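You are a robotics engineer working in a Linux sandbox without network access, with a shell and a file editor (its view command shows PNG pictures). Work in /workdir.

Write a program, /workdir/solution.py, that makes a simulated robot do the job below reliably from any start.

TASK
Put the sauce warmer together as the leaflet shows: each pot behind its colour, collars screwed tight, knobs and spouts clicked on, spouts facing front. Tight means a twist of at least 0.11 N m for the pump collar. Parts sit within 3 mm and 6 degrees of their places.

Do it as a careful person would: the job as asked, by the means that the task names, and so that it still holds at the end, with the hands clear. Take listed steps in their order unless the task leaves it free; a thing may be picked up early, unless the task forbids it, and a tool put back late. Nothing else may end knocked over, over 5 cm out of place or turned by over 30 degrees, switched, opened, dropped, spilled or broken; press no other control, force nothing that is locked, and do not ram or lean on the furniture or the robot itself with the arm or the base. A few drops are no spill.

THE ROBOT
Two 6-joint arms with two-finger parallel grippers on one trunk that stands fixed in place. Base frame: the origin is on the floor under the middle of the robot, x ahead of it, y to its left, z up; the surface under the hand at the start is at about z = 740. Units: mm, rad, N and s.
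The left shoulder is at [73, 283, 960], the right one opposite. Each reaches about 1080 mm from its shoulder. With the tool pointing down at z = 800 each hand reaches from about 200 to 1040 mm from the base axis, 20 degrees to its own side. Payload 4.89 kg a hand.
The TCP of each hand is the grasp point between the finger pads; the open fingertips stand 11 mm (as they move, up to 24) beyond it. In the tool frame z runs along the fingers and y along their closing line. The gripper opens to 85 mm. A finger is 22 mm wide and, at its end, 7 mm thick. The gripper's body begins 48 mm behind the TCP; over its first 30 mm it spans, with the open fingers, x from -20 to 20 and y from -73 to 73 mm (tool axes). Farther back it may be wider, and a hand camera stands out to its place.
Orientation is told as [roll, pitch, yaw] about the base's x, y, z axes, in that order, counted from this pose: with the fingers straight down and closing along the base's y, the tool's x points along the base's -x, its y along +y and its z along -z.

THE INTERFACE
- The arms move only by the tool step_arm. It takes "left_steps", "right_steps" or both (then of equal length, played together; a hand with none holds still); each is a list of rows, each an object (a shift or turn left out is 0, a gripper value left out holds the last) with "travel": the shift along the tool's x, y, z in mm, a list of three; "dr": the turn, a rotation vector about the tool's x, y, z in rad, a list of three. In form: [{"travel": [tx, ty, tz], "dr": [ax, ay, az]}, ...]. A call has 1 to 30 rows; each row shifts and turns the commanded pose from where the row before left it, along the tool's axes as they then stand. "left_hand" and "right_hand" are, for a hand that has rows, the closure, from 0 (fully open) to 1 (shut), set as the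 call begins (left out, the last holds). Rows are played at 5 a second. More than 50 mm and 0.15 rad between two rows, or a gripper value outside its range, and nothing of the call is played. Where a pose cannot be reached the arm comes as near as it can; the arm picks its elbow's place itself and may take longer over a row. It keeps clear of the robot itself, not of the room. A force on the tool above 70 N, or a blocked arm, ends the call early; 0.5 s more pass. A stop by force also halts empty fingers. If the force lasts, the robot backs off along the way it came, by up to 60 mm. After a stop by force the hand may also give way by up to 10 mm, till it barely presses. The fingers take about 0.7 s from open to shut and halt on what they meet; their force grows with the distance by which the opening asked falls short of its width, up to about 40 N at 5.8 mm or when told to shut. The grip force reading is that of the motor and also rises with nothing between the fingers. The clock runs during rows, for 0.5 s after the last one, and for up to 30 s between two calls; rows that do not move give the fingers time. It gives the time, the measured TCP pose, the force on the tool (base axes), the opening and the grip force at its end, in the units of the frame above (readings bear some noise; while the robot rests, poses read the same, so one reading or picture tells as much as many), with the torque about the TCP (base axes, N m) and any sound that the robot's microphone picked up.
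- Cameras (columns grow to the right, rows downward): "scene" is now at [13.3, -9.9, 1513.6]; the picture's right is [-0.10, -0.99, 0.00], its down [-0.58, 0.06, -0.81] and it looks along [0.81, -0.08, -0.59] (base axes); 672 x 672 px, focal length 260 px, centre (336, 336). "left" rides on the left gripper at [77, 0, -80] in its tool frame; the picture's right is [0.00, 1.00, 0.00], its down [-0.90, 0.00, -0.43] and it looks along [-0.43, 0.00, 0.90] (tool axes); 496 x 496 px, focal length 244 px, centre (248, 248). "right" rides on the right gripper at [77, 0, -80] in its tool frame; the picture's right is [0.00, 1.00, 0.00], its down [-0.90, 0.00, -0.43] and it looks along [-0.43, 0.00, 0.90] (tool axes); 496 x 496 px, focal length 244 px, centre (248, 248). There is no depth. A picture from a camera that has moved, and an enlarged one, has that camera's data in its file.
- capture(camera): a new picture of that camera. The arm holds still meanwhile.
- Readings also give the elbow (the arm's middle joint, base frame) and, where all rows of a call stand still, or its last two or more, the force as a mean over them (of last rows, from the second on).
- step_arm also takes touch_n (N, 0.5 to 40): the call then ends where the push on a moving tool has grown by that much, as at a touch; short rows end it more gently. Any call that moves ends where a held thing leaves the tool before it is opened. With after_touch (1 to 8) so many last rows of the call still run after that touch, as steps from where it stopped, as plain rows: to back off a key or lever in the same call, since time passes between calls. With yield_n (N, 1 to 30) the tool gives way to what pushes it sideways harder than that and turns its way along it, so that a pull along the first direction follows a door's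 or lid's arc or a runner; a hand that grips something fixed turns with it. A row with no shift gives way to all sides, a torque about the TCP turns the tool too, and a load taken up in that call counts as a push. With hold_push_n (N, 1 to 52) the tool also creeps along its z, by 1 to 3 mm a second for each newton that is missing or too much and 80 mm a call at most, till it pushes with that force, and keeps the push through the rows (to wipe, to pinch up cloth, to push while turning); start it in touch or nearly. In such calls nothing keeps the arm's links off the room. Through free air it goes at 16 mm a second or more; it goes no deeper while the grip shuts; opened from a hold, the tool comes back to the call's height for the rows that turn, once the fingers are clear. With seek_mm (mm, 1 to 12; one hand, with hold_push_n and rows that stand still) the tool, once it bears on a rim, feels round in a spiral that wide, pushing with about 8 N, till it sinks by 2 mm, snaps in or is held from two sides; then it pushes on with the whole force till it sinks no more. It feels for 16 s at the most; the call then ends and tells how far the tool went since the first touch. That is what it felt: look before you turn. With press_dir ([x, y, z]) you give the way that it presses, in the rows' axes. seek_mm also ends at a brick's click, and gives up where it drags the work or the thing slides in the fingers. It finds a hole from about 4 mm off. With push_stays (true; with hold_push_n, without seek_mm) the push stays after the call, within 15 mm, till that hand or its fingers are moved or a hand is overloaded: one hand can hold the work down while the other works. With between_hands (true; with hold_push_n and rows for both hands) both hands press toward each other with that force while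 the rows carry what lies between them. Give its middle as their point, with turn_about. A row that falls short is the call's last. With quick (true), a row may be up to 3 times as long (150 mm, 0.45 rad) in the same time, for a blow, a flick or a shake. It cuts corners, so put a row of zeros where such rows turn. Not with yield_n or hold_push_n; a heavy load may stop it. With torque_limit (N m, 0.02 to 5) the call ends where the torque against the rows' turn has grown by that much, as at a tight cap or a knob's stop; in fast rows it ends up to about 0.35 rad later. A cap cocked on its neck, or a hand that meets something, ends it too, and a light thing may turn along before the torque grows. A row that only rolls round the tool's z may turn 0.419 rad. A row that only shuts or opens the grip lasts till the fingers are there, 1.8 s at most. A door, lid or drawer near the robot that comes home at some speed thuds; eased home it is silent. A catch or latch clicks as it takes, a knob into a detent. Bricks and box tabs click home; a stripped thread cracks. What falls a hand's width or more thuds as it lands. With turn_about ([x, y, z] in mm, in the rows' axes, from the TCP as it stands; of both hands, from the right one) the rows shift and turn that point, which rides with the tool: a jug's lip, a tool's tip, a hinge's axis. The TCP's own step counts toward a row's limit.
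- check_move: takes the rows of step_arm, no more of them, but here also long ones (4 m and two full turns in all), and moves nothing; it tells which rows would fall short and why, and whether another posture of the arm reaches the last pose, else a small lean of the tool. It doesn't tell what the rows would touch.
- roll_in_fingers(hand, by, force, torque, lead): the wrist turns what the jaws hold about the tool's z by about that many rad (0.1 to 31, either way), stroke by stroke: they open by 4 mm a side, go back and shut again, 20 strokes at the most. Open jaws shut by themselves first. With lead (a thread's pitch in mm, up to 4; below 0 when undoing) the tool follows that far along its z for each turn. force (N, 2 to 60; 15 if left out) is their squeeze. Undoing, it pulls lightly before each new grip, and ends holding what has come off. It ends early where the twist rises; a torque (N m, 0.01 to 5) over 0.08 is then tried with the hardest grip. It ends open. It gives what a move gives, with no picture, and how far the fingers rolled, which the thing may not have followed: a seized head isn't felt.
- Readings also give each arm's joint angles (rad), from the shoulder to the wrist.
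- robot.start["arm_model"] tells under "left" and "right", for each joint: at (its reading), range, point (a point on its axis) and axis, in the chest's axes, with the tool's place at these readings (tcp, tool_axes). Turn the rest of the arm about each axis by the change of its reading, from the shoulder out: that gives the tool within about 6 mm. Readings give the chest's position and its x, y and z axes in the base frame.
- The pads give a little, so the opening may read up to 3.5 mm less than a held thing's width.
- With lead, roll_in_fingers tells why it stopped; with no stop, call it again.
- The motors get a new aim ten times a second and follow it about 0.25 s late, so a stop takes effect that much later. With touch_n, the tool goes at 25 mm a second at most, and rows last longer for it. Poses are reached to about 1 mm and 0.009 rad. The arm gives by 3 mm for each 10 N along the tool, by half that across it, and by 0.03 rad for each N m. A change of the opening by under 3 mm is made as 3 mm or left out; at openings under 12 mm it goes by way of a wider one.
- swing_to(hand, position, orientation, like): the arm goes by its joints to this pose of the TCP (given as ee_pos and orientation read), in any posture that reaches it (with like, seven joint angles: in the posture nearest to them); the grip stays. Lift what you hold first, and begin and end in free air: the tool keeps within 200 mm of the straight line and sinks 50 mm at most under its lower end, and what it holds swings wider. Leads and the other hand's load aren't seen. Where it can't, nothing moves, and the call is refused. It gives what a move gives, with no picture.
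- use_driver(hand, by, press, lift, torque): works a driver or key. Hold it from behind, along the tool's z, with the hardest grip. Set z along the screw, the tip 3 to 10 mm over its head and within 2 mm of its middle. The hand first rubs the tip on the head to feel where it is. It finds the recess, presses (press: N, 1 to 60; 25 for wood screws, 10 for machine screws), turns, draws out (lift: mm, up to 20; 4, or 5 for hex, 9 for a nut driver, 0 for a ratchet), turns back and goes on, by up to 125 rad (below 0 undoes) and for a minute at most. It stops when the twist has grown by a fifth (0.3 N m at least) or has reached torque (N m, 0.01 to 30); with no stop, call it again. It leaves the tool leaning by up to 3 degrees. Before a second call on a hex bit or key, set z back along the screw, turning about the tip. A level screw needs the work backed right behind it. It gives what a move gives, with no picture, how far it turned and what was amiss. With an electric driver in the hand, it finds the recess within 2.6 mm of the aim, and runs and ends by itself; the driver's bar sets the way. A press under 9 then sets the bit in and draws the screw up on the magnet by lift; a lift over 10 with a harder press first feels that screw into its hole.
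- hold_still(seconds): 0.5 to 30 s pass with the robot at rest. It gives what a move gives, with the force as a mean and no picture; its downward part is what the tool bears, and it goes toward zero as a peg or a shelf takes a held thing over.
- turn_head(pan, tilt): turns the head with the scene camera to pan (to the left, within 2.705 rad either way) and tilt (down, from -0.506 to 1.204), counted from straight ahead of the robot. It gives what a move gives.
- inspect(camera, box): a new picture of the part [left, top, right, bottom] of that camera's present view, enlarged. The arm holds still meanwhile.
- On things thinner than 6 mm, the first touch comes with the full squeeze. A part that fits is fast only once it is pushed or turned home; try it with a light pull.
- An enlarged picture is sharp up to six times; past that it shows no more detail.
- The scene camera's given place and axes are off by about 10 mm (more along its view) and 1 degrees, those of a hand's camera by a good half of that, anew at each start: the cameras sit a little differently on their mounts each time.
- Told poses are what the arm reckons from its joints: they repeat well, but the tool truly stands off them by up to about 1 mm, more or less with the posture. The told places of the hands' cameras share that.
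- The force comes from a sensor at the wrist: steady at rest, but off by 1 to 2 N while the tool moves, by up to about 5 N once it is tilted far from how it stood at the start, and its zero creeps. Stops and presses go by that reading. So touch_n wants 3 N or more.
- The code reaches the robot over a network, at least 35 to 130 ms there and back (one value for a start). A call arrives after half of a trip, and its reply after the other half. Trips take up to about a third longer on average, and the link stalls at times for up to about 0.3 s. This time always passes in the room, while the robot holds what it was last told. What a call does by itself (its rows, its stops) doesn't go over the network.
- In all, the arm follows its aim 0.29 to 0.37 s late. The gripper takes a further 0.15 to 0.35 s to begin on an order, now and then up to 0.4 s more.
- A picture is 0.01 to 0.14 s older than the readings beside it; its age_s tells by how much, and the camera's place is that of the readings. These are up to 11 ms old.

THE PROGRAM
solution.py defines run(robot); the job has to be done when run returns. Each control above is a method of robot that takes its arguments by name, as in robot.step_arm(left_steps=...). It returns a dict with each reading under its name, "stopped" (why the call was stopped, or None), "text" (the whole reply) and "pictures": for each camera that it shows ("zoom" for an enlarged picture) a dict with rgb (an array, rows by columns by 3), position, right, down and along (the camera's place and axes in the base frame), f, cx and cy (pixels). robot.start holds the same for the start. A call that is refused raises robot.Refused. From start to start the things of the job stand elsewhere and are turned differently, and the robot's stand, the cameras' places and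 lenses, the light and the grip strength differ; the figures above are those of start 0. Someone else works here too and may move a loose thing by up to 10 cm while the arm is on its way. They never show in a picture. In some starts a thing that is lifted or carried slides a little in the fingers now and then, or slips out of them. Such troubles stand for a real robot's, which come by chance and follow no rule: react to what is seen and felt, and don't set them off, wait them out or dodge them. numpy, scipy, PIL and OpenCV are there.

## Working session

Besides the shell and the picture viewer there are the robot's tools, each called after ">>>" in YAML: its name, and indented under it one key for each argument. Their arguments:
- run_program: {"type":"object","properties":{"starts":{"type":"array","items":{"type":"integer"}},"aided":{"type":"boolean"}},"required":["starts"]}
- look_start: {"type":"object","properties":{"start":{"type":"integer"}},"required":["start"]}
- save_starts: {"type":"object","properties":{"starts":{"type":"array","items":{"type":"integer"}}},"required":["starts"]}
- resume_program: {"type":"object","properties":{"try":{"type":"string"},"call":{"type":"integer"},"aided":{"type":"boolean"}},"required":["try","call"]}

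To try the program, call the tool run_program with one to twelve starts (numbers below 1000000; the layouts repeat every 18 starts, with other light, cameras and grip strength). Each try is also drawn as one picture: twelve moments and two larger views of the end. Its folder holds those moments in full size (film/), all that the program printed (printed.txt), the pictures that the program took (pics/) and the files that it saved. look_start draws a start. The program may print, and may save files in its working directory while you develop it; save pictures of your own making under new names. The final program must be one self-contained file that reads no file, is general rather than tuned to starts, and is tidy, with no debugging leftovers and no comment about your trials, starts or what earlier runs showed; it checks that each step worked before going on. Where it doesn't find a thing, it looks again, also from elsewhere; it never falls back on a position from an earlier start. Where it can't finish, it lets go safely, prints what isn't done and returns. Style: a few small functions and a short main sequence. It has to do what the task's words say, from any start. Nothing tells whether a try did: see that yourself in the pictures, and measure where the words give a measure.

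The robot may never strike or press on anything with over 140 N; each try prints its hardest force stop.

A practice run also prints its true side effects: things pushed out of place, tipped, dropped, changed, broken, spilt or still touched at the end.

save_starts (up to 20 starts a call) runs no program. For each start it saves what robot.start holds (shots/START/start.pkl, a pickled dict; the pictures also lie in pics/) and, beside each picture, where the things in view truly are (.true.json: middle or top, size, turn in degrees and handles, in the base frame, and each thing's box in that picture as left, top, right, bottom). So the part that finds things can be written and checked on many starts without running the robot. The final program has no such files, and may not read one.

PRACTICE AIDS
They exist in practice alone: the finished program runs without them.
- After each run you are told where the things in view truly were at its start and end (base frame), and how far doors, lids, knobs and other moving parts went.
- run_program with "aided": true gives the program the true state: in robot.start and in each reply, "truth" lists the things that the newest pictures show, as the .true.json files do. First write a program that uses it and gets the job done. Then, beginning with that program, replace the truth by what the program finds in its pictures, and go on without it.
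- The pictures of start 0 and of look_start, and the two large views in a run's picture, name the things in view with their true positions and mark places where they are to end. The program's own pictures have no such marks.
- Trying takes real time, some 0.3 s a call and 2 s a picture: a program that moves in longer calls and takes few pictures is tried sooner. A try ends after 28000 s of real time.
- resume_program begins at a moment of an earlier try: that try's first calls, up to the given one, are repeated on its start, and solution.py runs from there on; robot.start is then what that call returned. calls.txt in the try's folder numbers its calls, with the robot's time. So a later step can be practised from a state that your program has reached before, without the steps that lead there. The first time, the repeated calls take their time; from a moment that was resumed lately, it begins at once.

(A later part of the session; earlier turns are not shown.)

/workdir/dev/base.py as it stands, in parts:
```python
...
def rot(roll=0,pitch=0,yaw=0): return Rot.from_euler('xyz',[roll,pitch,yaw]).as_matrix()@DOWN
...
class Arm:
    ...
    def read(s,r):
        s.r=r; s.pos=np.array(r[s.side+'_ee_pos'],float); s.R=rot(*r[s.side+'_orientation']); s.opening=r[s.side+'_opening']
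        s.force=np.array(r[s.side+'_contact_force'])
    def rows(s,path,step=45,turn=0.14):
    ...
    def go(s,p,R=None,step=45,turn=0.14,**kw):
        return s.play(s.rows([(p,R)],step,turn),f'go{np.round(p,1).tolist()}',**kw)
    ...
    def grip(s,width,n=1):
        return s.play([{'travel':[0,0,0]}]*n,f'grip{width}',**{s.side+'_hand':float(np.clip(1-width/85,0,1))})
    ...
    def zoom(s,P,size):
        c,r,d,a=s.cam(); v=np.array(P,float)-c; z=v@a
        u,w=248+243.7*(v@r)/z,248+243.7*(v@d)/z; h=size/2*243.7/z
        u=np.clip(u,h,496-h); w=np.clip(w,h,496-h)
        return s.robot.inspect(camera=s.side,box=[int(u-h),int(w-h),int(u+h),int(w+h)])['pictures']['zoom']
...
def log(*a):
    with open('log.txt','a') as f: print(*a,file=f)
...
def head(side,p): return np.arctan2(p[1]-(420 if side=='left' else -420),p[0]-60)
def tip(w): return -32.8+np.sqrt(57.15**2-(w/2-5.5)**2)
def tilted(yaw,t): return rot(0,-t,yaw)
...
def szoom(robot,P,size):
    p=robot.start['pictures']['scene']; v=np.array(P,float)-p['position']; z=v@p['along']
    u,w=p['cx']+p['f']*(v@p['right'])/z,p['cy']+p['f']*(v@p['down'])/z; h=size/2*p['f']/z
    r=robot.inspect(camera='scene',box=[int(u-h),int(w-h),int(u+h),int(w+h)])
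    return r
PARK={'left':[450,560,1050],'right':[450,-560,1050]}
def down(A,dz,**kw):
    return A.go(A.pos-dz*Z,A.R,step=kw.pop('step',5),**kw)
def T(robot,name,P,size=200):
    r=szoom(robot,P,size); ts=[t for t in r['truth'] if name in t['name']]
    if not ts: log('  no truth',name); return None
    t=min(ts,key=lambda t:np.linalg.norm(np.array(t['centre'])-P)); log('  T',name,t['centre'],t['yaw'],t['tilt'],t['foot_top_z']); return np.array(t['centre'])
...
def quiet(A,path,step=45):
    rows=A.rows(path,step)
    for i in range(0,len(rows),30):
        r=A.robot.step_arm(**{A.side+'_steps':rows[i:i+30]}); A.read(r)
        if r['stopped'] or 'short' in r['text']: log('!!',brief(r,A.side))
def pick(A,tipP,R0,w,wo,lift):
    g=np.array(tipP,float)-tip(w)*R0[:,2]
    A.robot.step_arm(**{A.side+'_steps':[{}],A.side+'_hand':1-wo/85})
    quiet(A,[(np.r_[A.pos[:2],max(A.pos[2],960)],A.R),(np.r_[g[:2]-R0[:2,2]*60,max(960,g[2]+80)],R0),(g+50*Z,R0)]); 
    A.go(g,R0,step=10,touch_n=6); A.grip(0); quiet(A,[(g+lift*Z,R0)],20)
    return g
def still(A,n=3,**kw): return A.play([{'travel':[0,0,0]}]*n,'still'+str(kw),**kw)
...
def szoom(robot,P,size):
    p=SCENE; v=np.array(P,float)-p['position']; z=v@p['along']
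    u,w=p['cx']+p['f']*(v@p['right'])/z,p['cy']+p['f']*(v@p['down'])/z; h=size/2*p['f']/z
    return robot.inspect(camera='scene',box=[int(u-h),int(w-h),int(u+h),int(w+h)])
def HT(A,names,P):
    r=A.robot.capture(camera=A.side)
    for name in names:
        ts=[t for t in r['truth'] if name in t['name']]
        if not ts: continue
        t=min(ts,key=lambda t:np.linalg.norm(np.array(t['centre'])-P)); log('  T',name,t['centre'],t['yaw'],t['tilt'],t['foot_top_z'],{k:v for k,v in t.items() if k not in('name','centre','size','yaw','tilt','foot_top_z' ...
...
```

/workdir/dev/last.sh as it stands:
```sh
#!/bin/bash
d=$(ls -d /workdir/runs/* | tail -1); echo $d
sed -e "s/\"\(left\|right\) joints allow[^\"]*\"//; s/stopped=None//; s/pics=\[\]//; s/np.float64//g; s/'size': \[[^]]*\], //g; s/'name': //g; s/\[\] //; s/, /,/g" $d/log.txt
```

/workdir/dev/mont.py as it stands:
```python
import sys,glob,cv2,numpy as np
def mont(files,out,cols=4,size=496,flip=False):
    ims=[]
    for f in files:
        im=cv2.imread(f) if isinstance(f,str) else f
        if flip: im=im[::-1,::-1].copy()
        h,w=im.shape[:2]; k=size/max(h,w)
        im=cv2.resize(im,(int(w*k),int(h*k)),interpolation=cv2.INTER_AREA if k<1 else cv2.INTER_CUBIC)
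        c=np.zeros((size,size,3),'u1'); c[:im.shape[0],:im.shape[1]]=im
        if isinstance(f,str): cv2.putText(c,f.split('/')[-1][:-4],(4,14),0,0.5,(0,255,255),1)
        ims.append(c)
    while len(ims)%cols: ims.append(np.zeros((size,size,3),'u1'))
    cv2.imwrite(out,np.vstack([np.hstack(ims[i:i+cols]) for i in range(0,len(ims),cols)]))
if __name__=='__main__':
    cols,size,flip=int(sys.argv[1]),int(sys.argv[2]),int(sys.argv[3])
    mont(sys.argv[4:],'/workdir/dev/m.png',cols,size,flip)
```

```bash
cd /workdir; cat >> dev/base.py <<'EOF'
def brief(r,side):
    keys=[side+'_ee_pos',side+'_contact_force',side+'_opening']
    extra=[l[:260] for l in r['text'].split('\n') if not l.startswith(('left_','right_','chest','time_s','head pan','left joints','right joints','stops so'))]
    return ' '.join(str(r.get(k)) for k in keys)+f" {'; '.join(extra).split('; the commanded')[0].replace('the force on the tool changed by as much as was asked','TOUCH')}"
EOF
cat > dev/e7.py <<'EOF'
def run(robot):
    L,R=Arm(robot,'left'),Arm(robot,'right')
    L.read(robot.hold_still(seconds=0.5)); R.read(L.r)
    for tr,dr in [(0.04,0),(0.14,0),(0.3,0),(0,0.0004),(0,0.0014),(0,0.004)]:
        p,Rm=L.pos,L.R; L.read(robot.step_arm(left_steps=[{'travel':[0,tr,5],'dr':[dr,0,0]},{'travel':[0,tr,-5],'dr':[dr,0,0]}]*15)); log(tr*30,dr*30,np.round(L.pos-p,1),np.round(Rot.from_matrix(Rm.T@L.R).as_rotvec(),3))
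    for A,S,yaw,W,by,t in [(L,[706,346],-93,np.array([815,125,880]),-92,0),(R,[698,-227],-100,np.array([808,9,880]),-94,0.25)]:
        a=np.radians(yaw+90); P=np.array(S)+25.5*np.array([np.cos(a),np.sin(a)]); a1=np.radians(by+90)
        R0,R1=tilted(a,t),tilted(a1,t)
        g=pick(A,[*P,772],R0,18,40,60); HT(A,['spout'],g); quiet(A,[(g+140*Z,R0)])
        N=W-35*np.array([np.cos(a1),np.sin(a1),0])
        g1=np.r_[N[:2],872+8+6]-tip(18)*R1[:,2]
        quiet(A,[(g1+30*Z,R1),(g1,R1)],30); HT(A,['spout','body'],W); A.zoom(A.pos-25*Z+25*A.R[:,0],110)
        down(A,25,step=2,touch_n=4); HT(A,['spout'],W)
        for f in (8,14,22,30):
            still(A,6,hold_push_n=f,press_dir=(A.R.T@-Z).tolist())
            if 'click' in A.r['text']: break
        HT(A,['spout','body'],W)
        A.grip(40); quiet(A,[(A.pos+70*Z,A.R),(PARK[A.side],rot())]); T(robot,'spout',W,130)
    for A,P,W,t in [(L,[628,160],np.array([815,125.5,880]),0),(R,[695,-46],np.array([807.5,9,880]),0.25)]:
        R0,R1=tilted(head(A.side,P),t),tilted(head(A.side,W),t)
        g=pick(A,[*P,747],R0,34,56,190)
        g1=np.r_[W[:2],917+7+6]-tip(34)*R1[:,2]
        quiet(A,[(g1+10*Z,R1),(g1,R1)],30)
        b=T(robot,'plunger',W); c=T(robot,'knob',g1); A.go(A.pos+np.r_[b[:2]-c[:2],0],R1); A.zoom(A.pos-30*Z,110)
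        down(A,25,step=2,touch_n=3); HT(A,['knob','plunger'],W)
        for f in (6,10,14,20,28):
            still(A,12,hold_push_n=f,press_dir=(A.R.T@-Z).tolist()); HT(A,['knob','plunger'],W)
            if 'click' in A.r['text']: break
        A.go(np.r_[A.pos[:2],g1[2]-18],A.R,step=5); HT(A,['knob','plunger'],W)
        A.grip(56); quiet(A,[(A.pos+70*Z,A.R),(PARK[A.side],rot())]); T(robot,'knob',W,130)
EOF
cat dev/base.py dev/e7.py > solution.py
```

```text
(no output)
```

>>> resume_program:
  try: "runs/006_start0"
  call: 123
  aided: true

```text
start 0: the program ran to its end; ended at 392 s after 101 calls; force stops 0; side effects: none; picture: runs/009_start0/film.png
truly, at the start (base frame, mm): sauce warmer housing middle [811.0, 67.0, 780.0], turned -93.0 degrees; brown sauce pot middle [838.0, -174.0, 790.0], turned -8.0 degrees; pump body middle [955.0, 479.0, 801.0], turned -169.0 degrees; pump spring middle [782.0, 273.0, 775.0], turned 81.0 degrees; plunger middle [729.0, 293.0, 786.0], turned -93.0 degrees; orange sauce pot middle [895.0, 273.0, 790.0], turned -92.0 degrees; pump body middle [987.0, -325.0, 801.0], turned -73.0 degrees; pump spring middle [825.0, -324.0, 775.0], turned 171.0 degrees; plunger middle [732.0, -180.0, 786.0], turned -100.0 degrees; pump collar middle [692.0, 165.0, 748.0], turned -90.0 degrees; spout middle [706.0, 346.0, 785.0], turned -93.0 degrees; pump knob middle [628.0, 160.0, 753.0], turned -137.0 degrees; pump collar middle [644.0, 38.0, 748.0], turned -68.0 degrees; spout middle [698.0, -227.0, 785.0], turned -100.0 degrees; pump knob middle [695.0, -46.0, 753.0], turned -79.0 degrees; draining block middle [732.0, -180.0, 768.0], turned -100.0 degrees
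truly, at the end (base frame, mm): sauce warmer housing middle [811.0, 67.0, 780.0], turned -93.0 degrees; brown sauce pot middle [815.0, 126.0, 802.0], turned 13.0 degrees; pump body middle [814.0, 125.0, 819.0], turned -91.0 degrees; plunger middle [815.0, 125.0, 874.0], turned -102.0 degrees; orange sauce pot middle [807.0, 8.0, 802.0], turned -115.0 degrees; pump body middle [807.0, 9.0, 819.0], turned -97.0 degrees; plunger middle [808.0, 9.0, 874.0], turned -92.0 degrees; pump collar middle [692.0, 165.0, 748.0], turned -90.0 degrees; spout middle [755.0, 126.0, 878.0], turned -91.0 degrees; pump knob middle [815.0, 125.0, 918.0], turned -133.0 degrees; pump collar middle [644.0, 38.0, 748.0], turned -68.0 degrees; spout middle [748.0, 15.0, 878.0], turned -95.0 degrees; pump knob middle [808.0, 9.0, 918.0], turned -79.0 degrees
```

```bash
cd /workdir; dev/last.sh | sed 's/ {}//'; d=$(ls -d runs/* | tail -1); tail -1 $d/calls.txt;  python3 dev/mont.py 6 330 0 $(ls $d/pics/*zoom.png | grep -v 000_ | tail -12)
```

```text
/workdir/runs/009_start0
1.2 0 [-0.3 -0.2 -0.1] [0. 0. 0.]
4.2 0 [0.2 3.2 0.1] [0. 0. 0.]
9.0 0 [0.4 8.9 0.1] [0. 0. 0.]
0 0.012 [-0.2  0.1  0.5] [ 0.007  0.    -0.   ]
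0 0.042 [ 0.  -0.1 -0.2] [ 0.043  0.001 -0.   ]
0 0.12 [-0.3  0.5  0.2] [ 0.122 -0.005  0.001]
l go[731.5,344.7,796.2] [731.9,344.3,796.9] [-0.2,0.2,0.2] 40.5 
l grip0 [731.9,344.3,796.9] [0.0,0.3,0.3] 18.0 
  T spout [705.0,346.0,844.0] -93.0 1 [823.0,866.0]
  T spout [754.0,126.0,898.0] -92.0 1 [877.0,920.0]
  T body [815.0,125.0,819.0] -92.0 0 [758.0,880.0]
l go[780.1,125.7,885.2] [780.5,126.0,902.2] [-0.3,0.3,0.0] 18.0 stopped in row 7 (left hand): TOUCH
  T spout [754.0,127.0,891.0] -91.0 1 [869.0,912.0]
l still{'hold_push_n': 8,'press_dir': [0.0019999986666669337,0.001999994666670933,0.9999960000053334]} [780.0,126.4,890.9] [-1.3,0.5,9.3] 18.0 
l still{'hold_push_n': 14,'press_dir': [0.004999979166692708,0.001999973666735683,0.9999855000517082]} [780.2,126.2,890.7] [0.1,0.7,13.4] 18.0 
l still{'hold_push_n': 22,'press_dir': [0.008999878500492074,0.001999917667267682,0.9999575003550406]} [780.3,125.7,889.6] [-1.8,1.7,21.9] 18.0 heard: snap
l still{'hold_push_n': 30,'press_dir': [0.009999833334166664,0.00199989866756693,0.9999480005173311]} [780.6,125.9,883.1] [-1.9,1.4,24.4] 18.0 
  T spout [754.0,126.0,878.0] -91.0 0 [857.0,899.0]
  T body [814.0,125.0,819.0] -91.0 0 [758.0,880.0]
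l grip40 [781.3,126.1,882.3] [-0.2,0.1,0.3] 40.0 
  T spout [754.0,126.0,878.0] -91.0 0 [857.0,899.0]
r go[717.2,-230.4,795.5] [717.1,-230.2,795.8] [-0.1,0.1,0.0] 40.5 
r grip0 [717.1,-230.2,795.7] [0.1,-0.2,-0.2] 18.0 
  T spout [699.0,-227.0,845.0] -101.0 1 [824.0,866.0]
  T spout [747.0,15.0,900.0] -95.0 1 [879.0,921.0]
  T body [808.0,9.0,819.0] -94.0 0 [758.0,880.0]
r go[765.9,13.0,886.0] [766.1,12.8,889.9] [-0.2,-0.2,1.1] 18.0 stopped in row 13 (right hand): TOUCH
  T spout [747.0,14.0,879.0] -95.0 0 [858.0,901.0]
r still{'hold_push_n': 8,'press_dir': [0.24546564089523104,-0.006785781622792202,0.969381541142424]} [766.2,13.0,889.7] [-0.4,-0.6,7.4] 18.0 
r still{'hold_push_n': 14,'press_dir': [0.24934128799830768,-0.0067788543731241435,0.9683919502106227]} [766.4,13.1,889.5] [-2.0,-1.7,14.2] 18.0 
r still{'hold_push_n': 22,'press_dir': [0.25224540863437794,-0.006773587751870487,0.9676395880346376]} [766.5,13.1,888.5] [-1.7,-2.8,21.7] 18.0 heard: snap
r still{'hold_push_n': 30,'press_dir': [0.2570805518921551,-0.007731037360061862,0.9663590538201432]} [766.8,13.1,883.1] [-1.5,-1.2,27.1] 18.0 
  T spout [747.0,15.0,878.0] -95.0 0 [857.0,899.0]
  T body [807.0,9.0,819.0] -97.0 0 [758.0,880.0]
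r grip40 [767.1,13.2,883.0] [0.1,0.2,0.1] 40.0 
  T spout [748.0,15.0,878.0] -95.0 0 [857.0,899.0]
l go[628.0,160.0,770.2] [628.1,160.1,770.0] [-0.1,0.1,0.2] 56.0 
l grip0 [628.0,160.1,770.0] [-0.4,0.2,0.6] 33.5 
  T plunger [814.0,126.0,874.0] -102.0 0 [832.0,917.0]
  T knob [815.0,126.0,936.0] -133.0 0 [923.0,949.0]
l go[814.4,125.8,953.3] [814.3,125.7,953.2] [-0.2,-0.1,0.0] 33.5 
l go[814.3,125.7,928.2] [814.5,125.9,936.3] [0.0,-0.3,1.1] 33.5 stopped in row 11 (left hand): TOUCH
  T knob [814.0,126.0,919.0] -133.0 0 [906.0,932.0]
  T plunger [814.0,126.0,874.0] -102.0 0 [832.0,917.0]
l still{'hold_push_n': 6,'press_dir': [0.0019999986666669333,-0.002999989500013025,0.9999935000130418]} [814.7,125.7,935.9] [-0.1,-0.1,5.7] 33.5 
  T knob [814.0,126.0,919.0] -133.0 0 [906.0,932.0]
  T plunger [814.0,126.0,874.0] -102.0 0 [832.0,917.0]
l still{'hold_push_n': 10,'press_dir': [0.0029999955000020243,-0.002999982000032399,0.9999910000269998]} [815.0,125.9,935.7] [-0.2,0.2,9.1] 33.5 
  T knob [815.0,126.0,919.0] -133.0 0 [906.0,932.0]
  T plunger [815.0,126.0,874.0] -102.0 0 [831.0,917.0]
l still{'hold_push_n': 14,'press_dir': [0.0,0.0,1.0]} [814.9,125.8,935.5] [0.1,0.2,12.6] 33.5 
  T knob [815.0,126.0,919.0] -133.0 0 [905.0,932.0]
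  T plunger [815.0,125.0,874.0] -102.0 0 [831.0,916.0]
l still{'hold_push_n': 20,'press_dir': [0.0019999986666669337,-0.0019999946666709335,0.9999960000053336]} [815.0,126.0,934.5] [-0.8,-0.8,19.6] 33.5 heard: snap
  T knob [815.0,126.0,917.0] -133.0 0 [904.0,930.0]
  T plunger [815.0,126.0,874.0] -102.0 0 [831.0,916.0]
l still{'hold_push_n': 28,'press_dir': [0.003999989333341866,0.0009999918333453415,0.9999915000147082]} [815.1,126.0,934.3] [-1.2,-0.4,28.4] 33.5 
  T knob [815.0,126.0,917.0] -133.0 0 [904.0,930.0]
  T plunger [815.0,126.0,873.0] -102.0 0 [831.0,916.0]
l go[815.1,126.0,935.2] [814.8,125.4,934.1] [-1.2,-0.3,26.5] 33.5 
  T knob [815.0,125.0,917.0] -133.0 0 [904.0,930.0]
  T plunger [815.0,125.0,873.0] -102.0 0 [831.0,916.0]
l grip56 [815.2,125.3,935.2] [-0.4,0.3,0.1] 56.0 
  T knob [815.0,125.0,918.0] -133.0 0 [905.0,931.0]
r go[690.1,-48.9,769.5] [690.1,-48.9,769.3] [0.3,-0.1,0.1] 56.0 
r grip0 [690.3,-49.0,769.3] [-0.3,0.1,0.0] 33.5 
  T plunger [806.0,9.0,874.0] -92.0 0 [832.0,917.0]
  T knob [808.0,9.0,938.0] -79.0 1 [925.0,951.0]
r go[800.9,6.5,954.2] [800.6,6.7,953.6] [0.5,0.0,-0.2] 33.5 
r go[800.6,6.7,928.6] [801.4,6.4,935.9] [-0.4,-0.2,1.1] 33.5 stopped in row 12 (right hand): TOUCH
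  T knob [806.0,9.0,919.0] -79.0 0 [906.0,932.0]
  T plunger [806.0,9.0,874.0] -92.0 0 [832.0,917.0]
r still{'hold_push_n': 6,'press_dir': [0.24352634067370285,-1.3877787807814457e-17,0.9698942836196508]} [801.3,6.5,935.4] [-0.3,-0.6,6.6] 33.5 
  T knob [806.0,10.0,919.0] -79.0 0 [906.0,932.0]
  T plunger [806.0,9.0,874.0] -92.0 0 [832.0,917.0]
r still{'hold_push_n': 10,'press_dir': [0.24934128799830768,0.001936830061374975,0.9684137394671033]} [801.5,6.9,935.2] [-0.3,-0.3,9.8] 33.5 
  T knob [806.0,10.0,919.0] -79.0 0 [906.0,932.0]
  T plunger [807.0,10.0,874.0] -92.0 0 [831.0,916.0]
r still{'hold_push_n': 14,'press_dir': [0.25030957884256927,0.0019363304107996096,0.9681639145125145]} [801.0,6.6,935.0] [0.1,0.0,13.2] 33.5 
  T knob [806.0,9.0,919.0] -79.0 0 [905.0,932.0]
  T plunger [806.0,9.0,874.0] -92.0 0 [831.0,916.0]
r still{'hold_push_n': 20,'press_dir': [0.2532129456460957,0.0019348198431002467,0.9674086316698868]} [801.2,6.7,933.8] [0.1,-1.3,19.5] 33.5 heard: snap
  T knob [806.0,10.0,917.0] -79.0 1 [904.0,931.0]
  T plunger [807.0,10.0,874.0] -92.0 1 [831.0,916.0]
r still{'hold_push_n': 28,'press_dir': [0.2570805518921551,0.00483192975757319,0.9663778982849529]} [801.7,6.9,933.6] [-0.8,-1.4,27.4] 33.5 
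  T knob [807.0,10.0,917.0] -79.0 0 [904.0,930.0]
  T plunger [807.0,10.0,873.0] -92.0 0 [831.0,916.0]
r go[801.7,6.9,934.5] [801.6,6.3,933.5] [-1.1,-0.2,27.1] 33.5 
  T knob [807.0,9.0,917.0] -79.0 1 [904.0,930.0]
  T plunger [807.0,9.0,873.0] -92.0 1 [831.0,916.0]
r grip56 [802.2,5.9,934.2] [-0.2,-0.1,0.2] 56.0 
  T knob [808.0,9.0,918.0] -79.0 0 [905.0,931.0]
224 392.1 s inspect
```

View /workdir/dev/m.png

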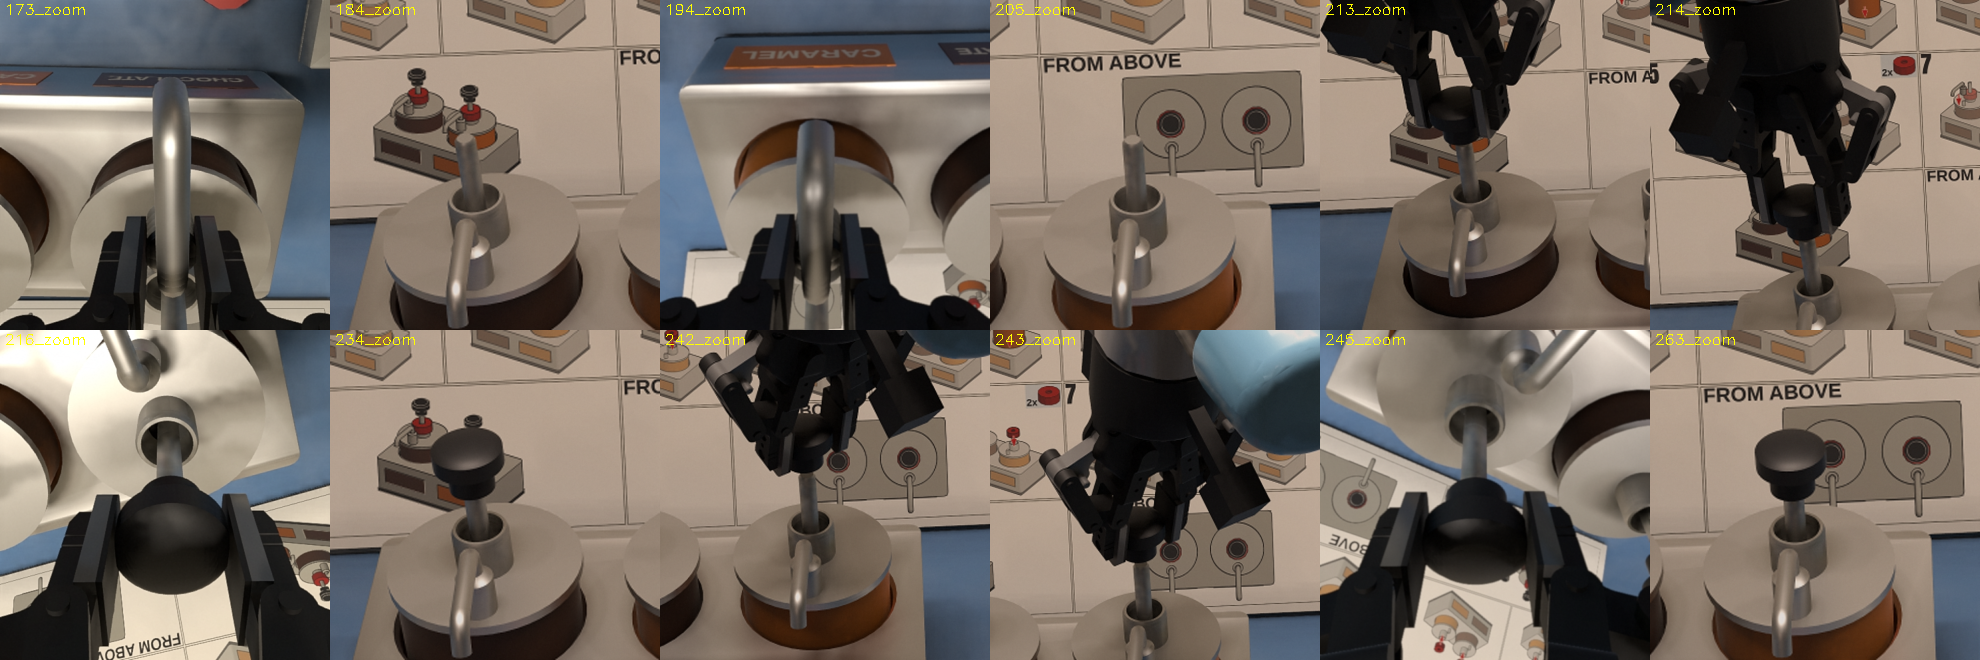

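```bash
cd /workdir; python3 - <<'EOF'
import json,glob
S={}
for f in glob.glob('shots/*/pics/*.true.json'):
    for t in json.load(open(f))['things']: S.setdefault(t['name'],set()).add((tuple(t['size']),tuple(t['foot_top_z'])))
print(S)
EOF
cat > dev/e8.py <<'EOF'
PARK={'left':[380,600,1050],'right':[380,-600,1050]}
def run(robot):
    L,R=Arm(robot,'left'),Arm(robot,'right')
    data=[]
    def shot(A,name,P,yaw,t,dist,size,dirn=-0.3):
        Rm=tilted(yaw,t); al=Rm@np.array([dirn,0,np.sqrt(1-dirn**2)]); p=np.array(P,float)-al*dist-Rm@np.array([77,0,-80.])
        quiet(A,[(np.r_[A.pos[:2],max(A.pos[2],930)],A.R),(np.r_[p[:2],max(p[2],930)],Rm),(p,Rm)])
        A.read(robot.hold_still(seconds=0.5)); data.append(dict(side=A.side,name=name,pic=A.zoom(P,size),pos=A.pos,R=A.R,P=P))
    quiet(R,[(PARK['right'],rot())])
    H=[811,67,810]
    for yaw,t,d,dn in [(-0.3,0.1,330,-0.3),(-1.4,0.0,280,-0.3),(0.8,0.2,300,-0.3),(-0.2,0.75,300,-0.3),(-0.3,0.1,260,-0.5),(-0.3,0.4,420,-0.1)]: shot(L,'housing',H,yaw,t,d,290,dn)
    for yaw,t in [(-1.0,0.1),(-0.2,0.5),(0.5,0.3)]: shot(L,'pot',[895,273,800],yaw,t,280,150)
    for yaw,t in [(-0.9,0.3),(0.0,0.9),(0.8,0.3),(0,0.3)]: shot(L,'body',[955,479,820],yaw,t,240,140)
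    for yaw,t in [(-1.5,0.3),(-1.4,0.8),(1.0,0.3),(0,0.1)]: shot(L,'spring',[782,273,775],yaw,t,240,85)
    for yaw,t in [(-1.5,0.8),(0,0.7),(0,0),(-0.8,0.3)]: shot(L,'block',[725,310,780],yaw,t,250,190)
    for yaw,t in [(-1.5,0.8),(0,0.5),(1,0)]: shot(L,'knob',[660,162,752],yaw,t,240,125)
    shot(L,'leaflet',[1050,70,860],-0.3,0.8,450,560)
    shot(L,'leaflet',[1050,70,860],-0.9,0.8,400,560)
    quiet(L,[(np.r_[L.pos[:2],1000],L.R),(PARK['left'],rot())])
    for yaw,t,d,dn in [(0.4,0.1,330,-0.3),(1.5,0.0,280,-0.3),(-0.7,0.3,300,-0.3),(0.3,0.75,300,-0.3),(0.4,0.1,260,-0.5)]: shot(R,'housing',H,yaw,t,d,290,dn)
    quiet(R,[(PARK['right'],rot())])
    data.append(dict(side='scene',name='all',pic=robot.capture(camera='scene')['pictures']['scene']))
    data.append(dict(side='scene',name='housing',pic=szoom(robot,H,330)['pictures']['zoom']))
    pickle.dump(data,open('data.pkl','wb'))
EOF
cat dev/base.py dev/e8.py > solution.py
```

```text
{'sauce warmer housing': {((250.0, 136.0, 80.0), (740.0, 820.0))}, 'brown sauce pot': {((90.0, 90.0, 100.0), (740.0, 840.0))}, 'pump body': {((96.0, 96.0, 122.0), (740.0, 862.0))}, 'pump spring': {((19.0, 19.0, 70.0), (740.0, 810.0))}, 'plunger': {((20.0, 20.0, 85.0), (744.0, 829.0))}, 'orange sauce pot': {((90.0, 90.0, 100.0), (740.0, 840.0))}, 'pump collar': {((39.0, 39.0, 16.0), (740.0, 756.0))}, 'spout': {((18.0, 69.0, 42.0), (764.0, 806.0))}, 'pump knob': {((34.0, 34.0, 26.0), (740.0, 766.0))}, 'draining block': {((150.0, 44.0, 55.0), (740.0, 795.0))}}
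```

>>> run_program:
  starts: [0]

```text
start 0: the program ran to its end; ended at 132 s after 98 calls; force stops 0; side effects: none; picture: runs/010_start0/film.png
truly, at the start (base frame, mm): sauce warmer housing middle [811.0, 67.0, 780.0], turned -93.0 degrees; brown sauce pot middle [838.0, -174.0, 790.0], turned -8.0 degrees; pump body middle [955.0, 479.0, 801.0], turned -169.0 degrees; pump spring middle [782.0, 273.0, 775.0], turned 81.0 degrees; plunger middle [729.0, 293.0, 786.0], turned -93.0 degrees; orange sauce pot middle [895.0, 273.0, 790.0], turned -92.0 degrees; pump body middle [987.0, -325.0, 801.0], turned -73.0 degrees; pump spring middle [825.0, -324.0, 775.0], turned 171.0 degrees; plunger middle [732.0, -180.0, 786.0], turned -100.0 degrees; pump collar middle [692.0, 165.0, 748.0], turned -90.0 degrees; spout middle [706.0, 346.0, 785.0], turned -93.0 degrees; pump knob middle [628.0, 160.0, 753.0], turned -137.0 degrees; pump collar middle [644.0, 38.0, 748.0], turned -68.0 degrees; spout middle [698.0, -227.0, 785.0], turned -100.0 degrees; pump knob middle [695.0, -46.0, 753.0], turned -79.0 degrees; draining block middle [732.0, -180.0, 768.0], turned -100.0 degrees
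truly, at the end (base frame, mm): sauce warmer housing middle [811.0, 67.0, 780.0], turned -93.0 degrees; brown sauce pot middle [838.0, -174.0, 790.0], turned -8.0 degrees; pump body middle [955.0, 479.0, 801.0], turned -169.0 degrees; pump spring middle [782.0, 273.0, 775.0], turned 81.0 degrees; plunger middle [729.0, 293.0, 786.0], turned -93.0 degrees; orange sauce pot middle [895.0, 273.0, 790.0], turned -92.0 degrees; pump body middle [987.0, -325.0, 801.0], turned -73.0 degrees; pump spring middle [825.0, -324.0, 775.0], turned 171.0 degrees; plunger middle [732.0, -180.0, 786.0], turned -100.0 degrees; pump collar middle [692.0, 165.0, 748.0], turned -90.0 degrees; spout middle [706.0, 346.0, 785.0], turned -93.0 degrees; pump knob middle [628.0, 160.0, 753.0], turned -137.0 degrees; pump collar middle [644.0, 38.0, 748.0], turned -68.0 degrees; spout middle [698.0, -227.0, 785.0], turned -100.0 degrees; pump knob middle [695.0, -46.0, 753.0], turned -79.0 degrees
```

```bash
cd /workdir; dev/last.sh 2>/dev/null; d=$(ls -d runs/* | tail -1); tail -1 $d/calls.txt;  python3 dev/mont.py 7 270 1 $(ls $d/pics/*.png | grep -v 000_ )
```

```text
/workdir/runs/010_start0
!! [800.9,57.5,1004.8] [-0.2,-0.4,0.4] 85.2 right hand out of reach,approached as far as the arm can: row 8 (row 8: joint 3 at its end (1 is at the shoulder); short by 5.0 mm and 0.07 rad)
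98 132.3 s inspect
```

View /workdir/dev/m.png

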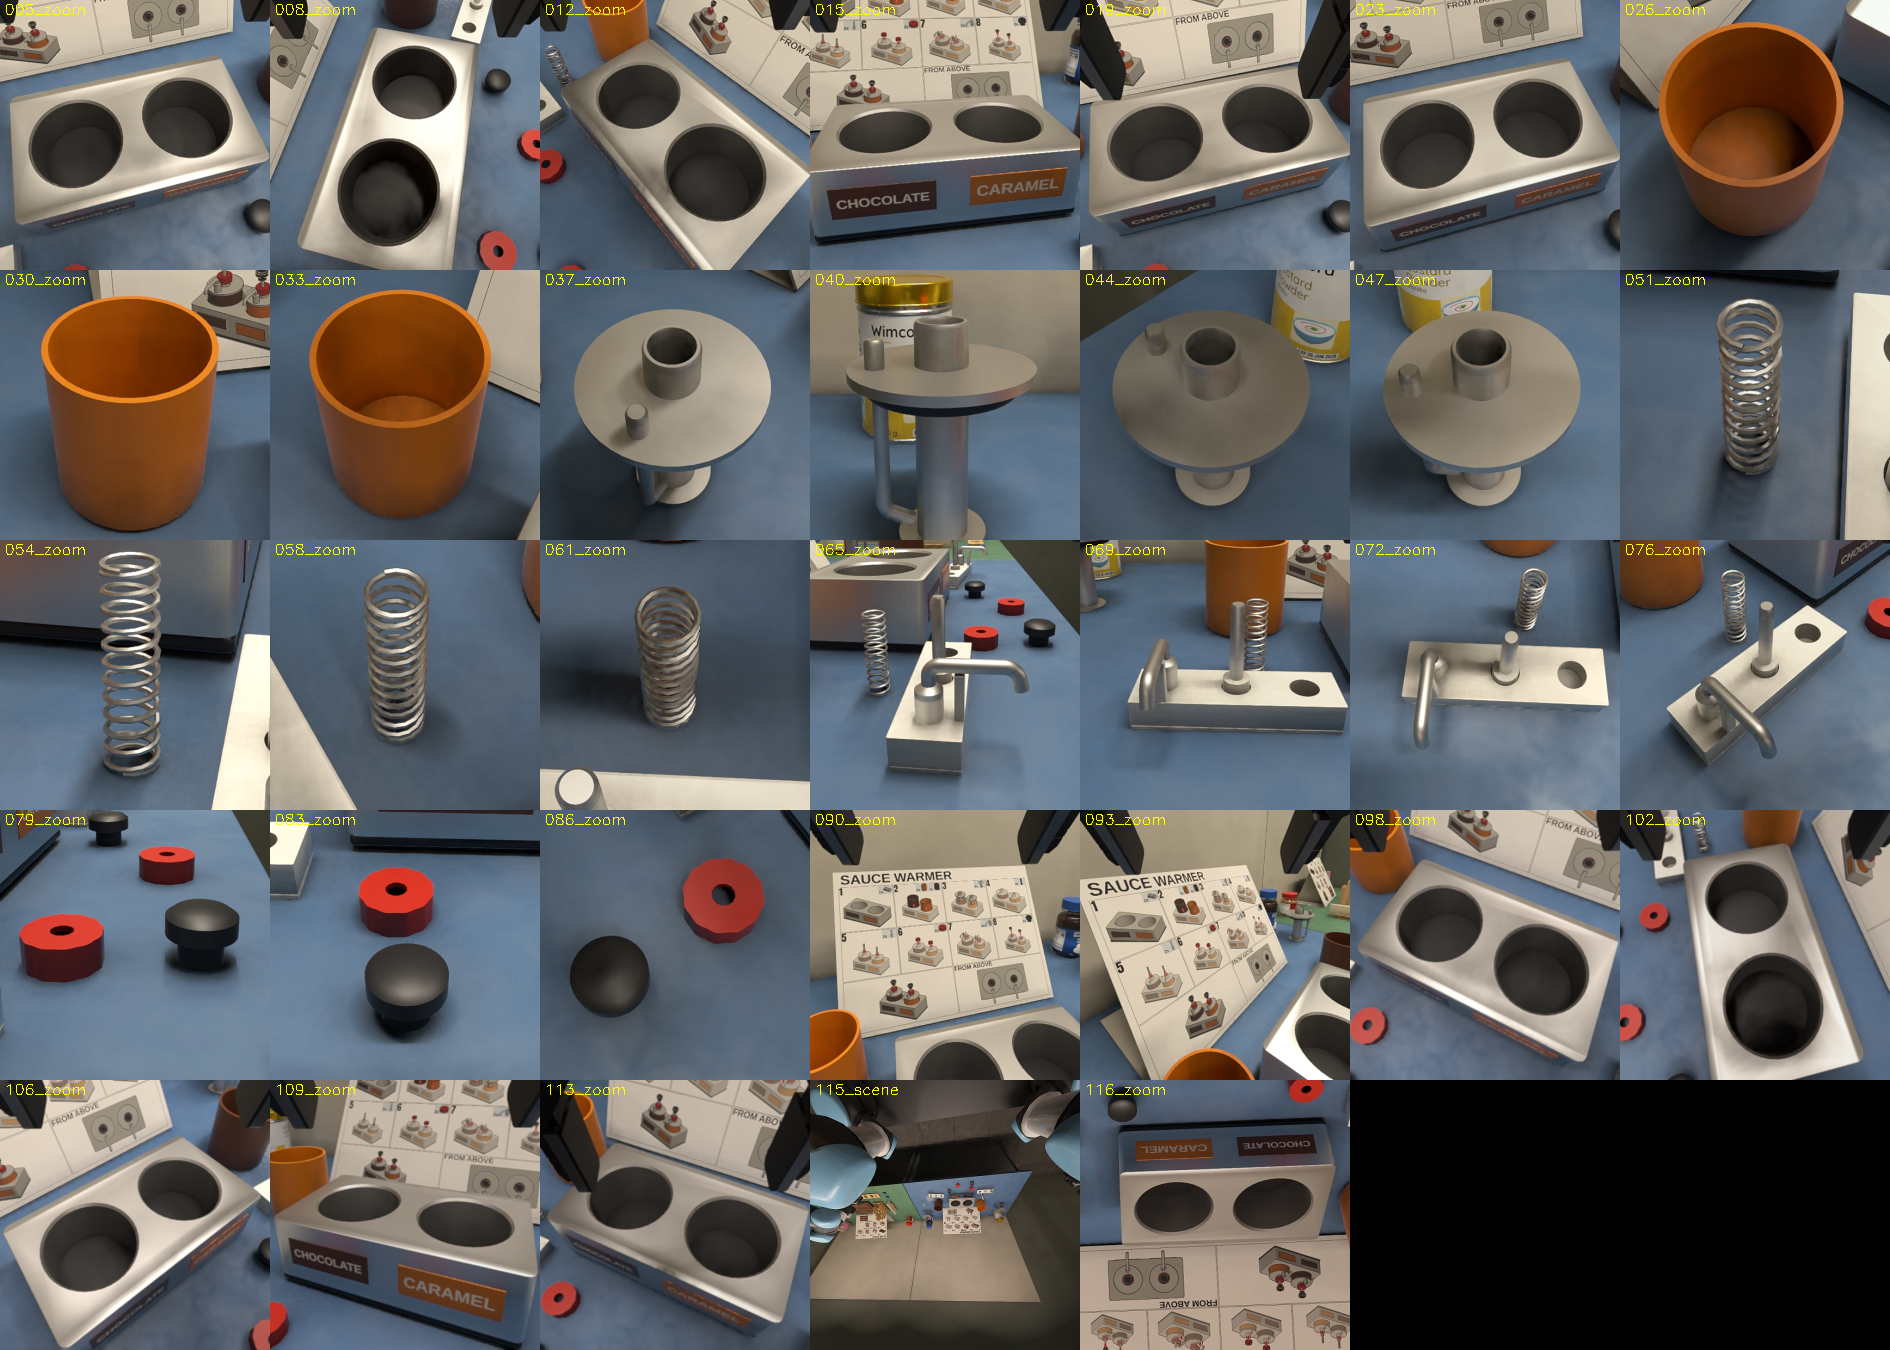

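```bash
cd /workdir; cat > dev/e9.py <<'EOF'
PARK={'left':[380,600,1050],'right':[380,-600,1050]}
def run(robot):
    L,R=Arm(robot,'left'),Arm(robot,'right')
    a,b=L.rows([(PARK['left'],rot())]),R.rows([(PARK['right'],rot())]); n=max(len(a),len(b))
    robot.step_arm(left_steps=a+[{}]*(n-len(a)),right_steps=b+[{}]*(n-len(b)))
    r=robot.turn_head(pan=0.1,tilt=0.72)
    r=robot.capture(camera='scene'); p=r['pictures']['scene']; data=dict(full=p,truth=r['truth'],tiles=[])
    for x in (700,980):
        for y in (-340,-40,260,560):
            C=np.array([[x+i*165,y+j*175,z] for i in(-1,1) for j in(-1,1) for z in (740,850)])-p['position']
            u=p['cx']+p['f']*(C@p['right'])/(C@p['along']); v=p['cy']+p['f']*(C@p['down'])/(C@p['along'])
            r=robot.inspect(camera='scene',box=[int(u.min()),int(v.min()),int(u.max()+1),int(v.max()+1)])
            data['tiles'].append(((x,y),r['pictures']['zoom'])); data['truth']+=r['truth']
    pickle.dump(data,open('data.pkl','wb'))
EOF
cat dev/base.py dev/e9.py > solution.py
```

```text
(no output)
```

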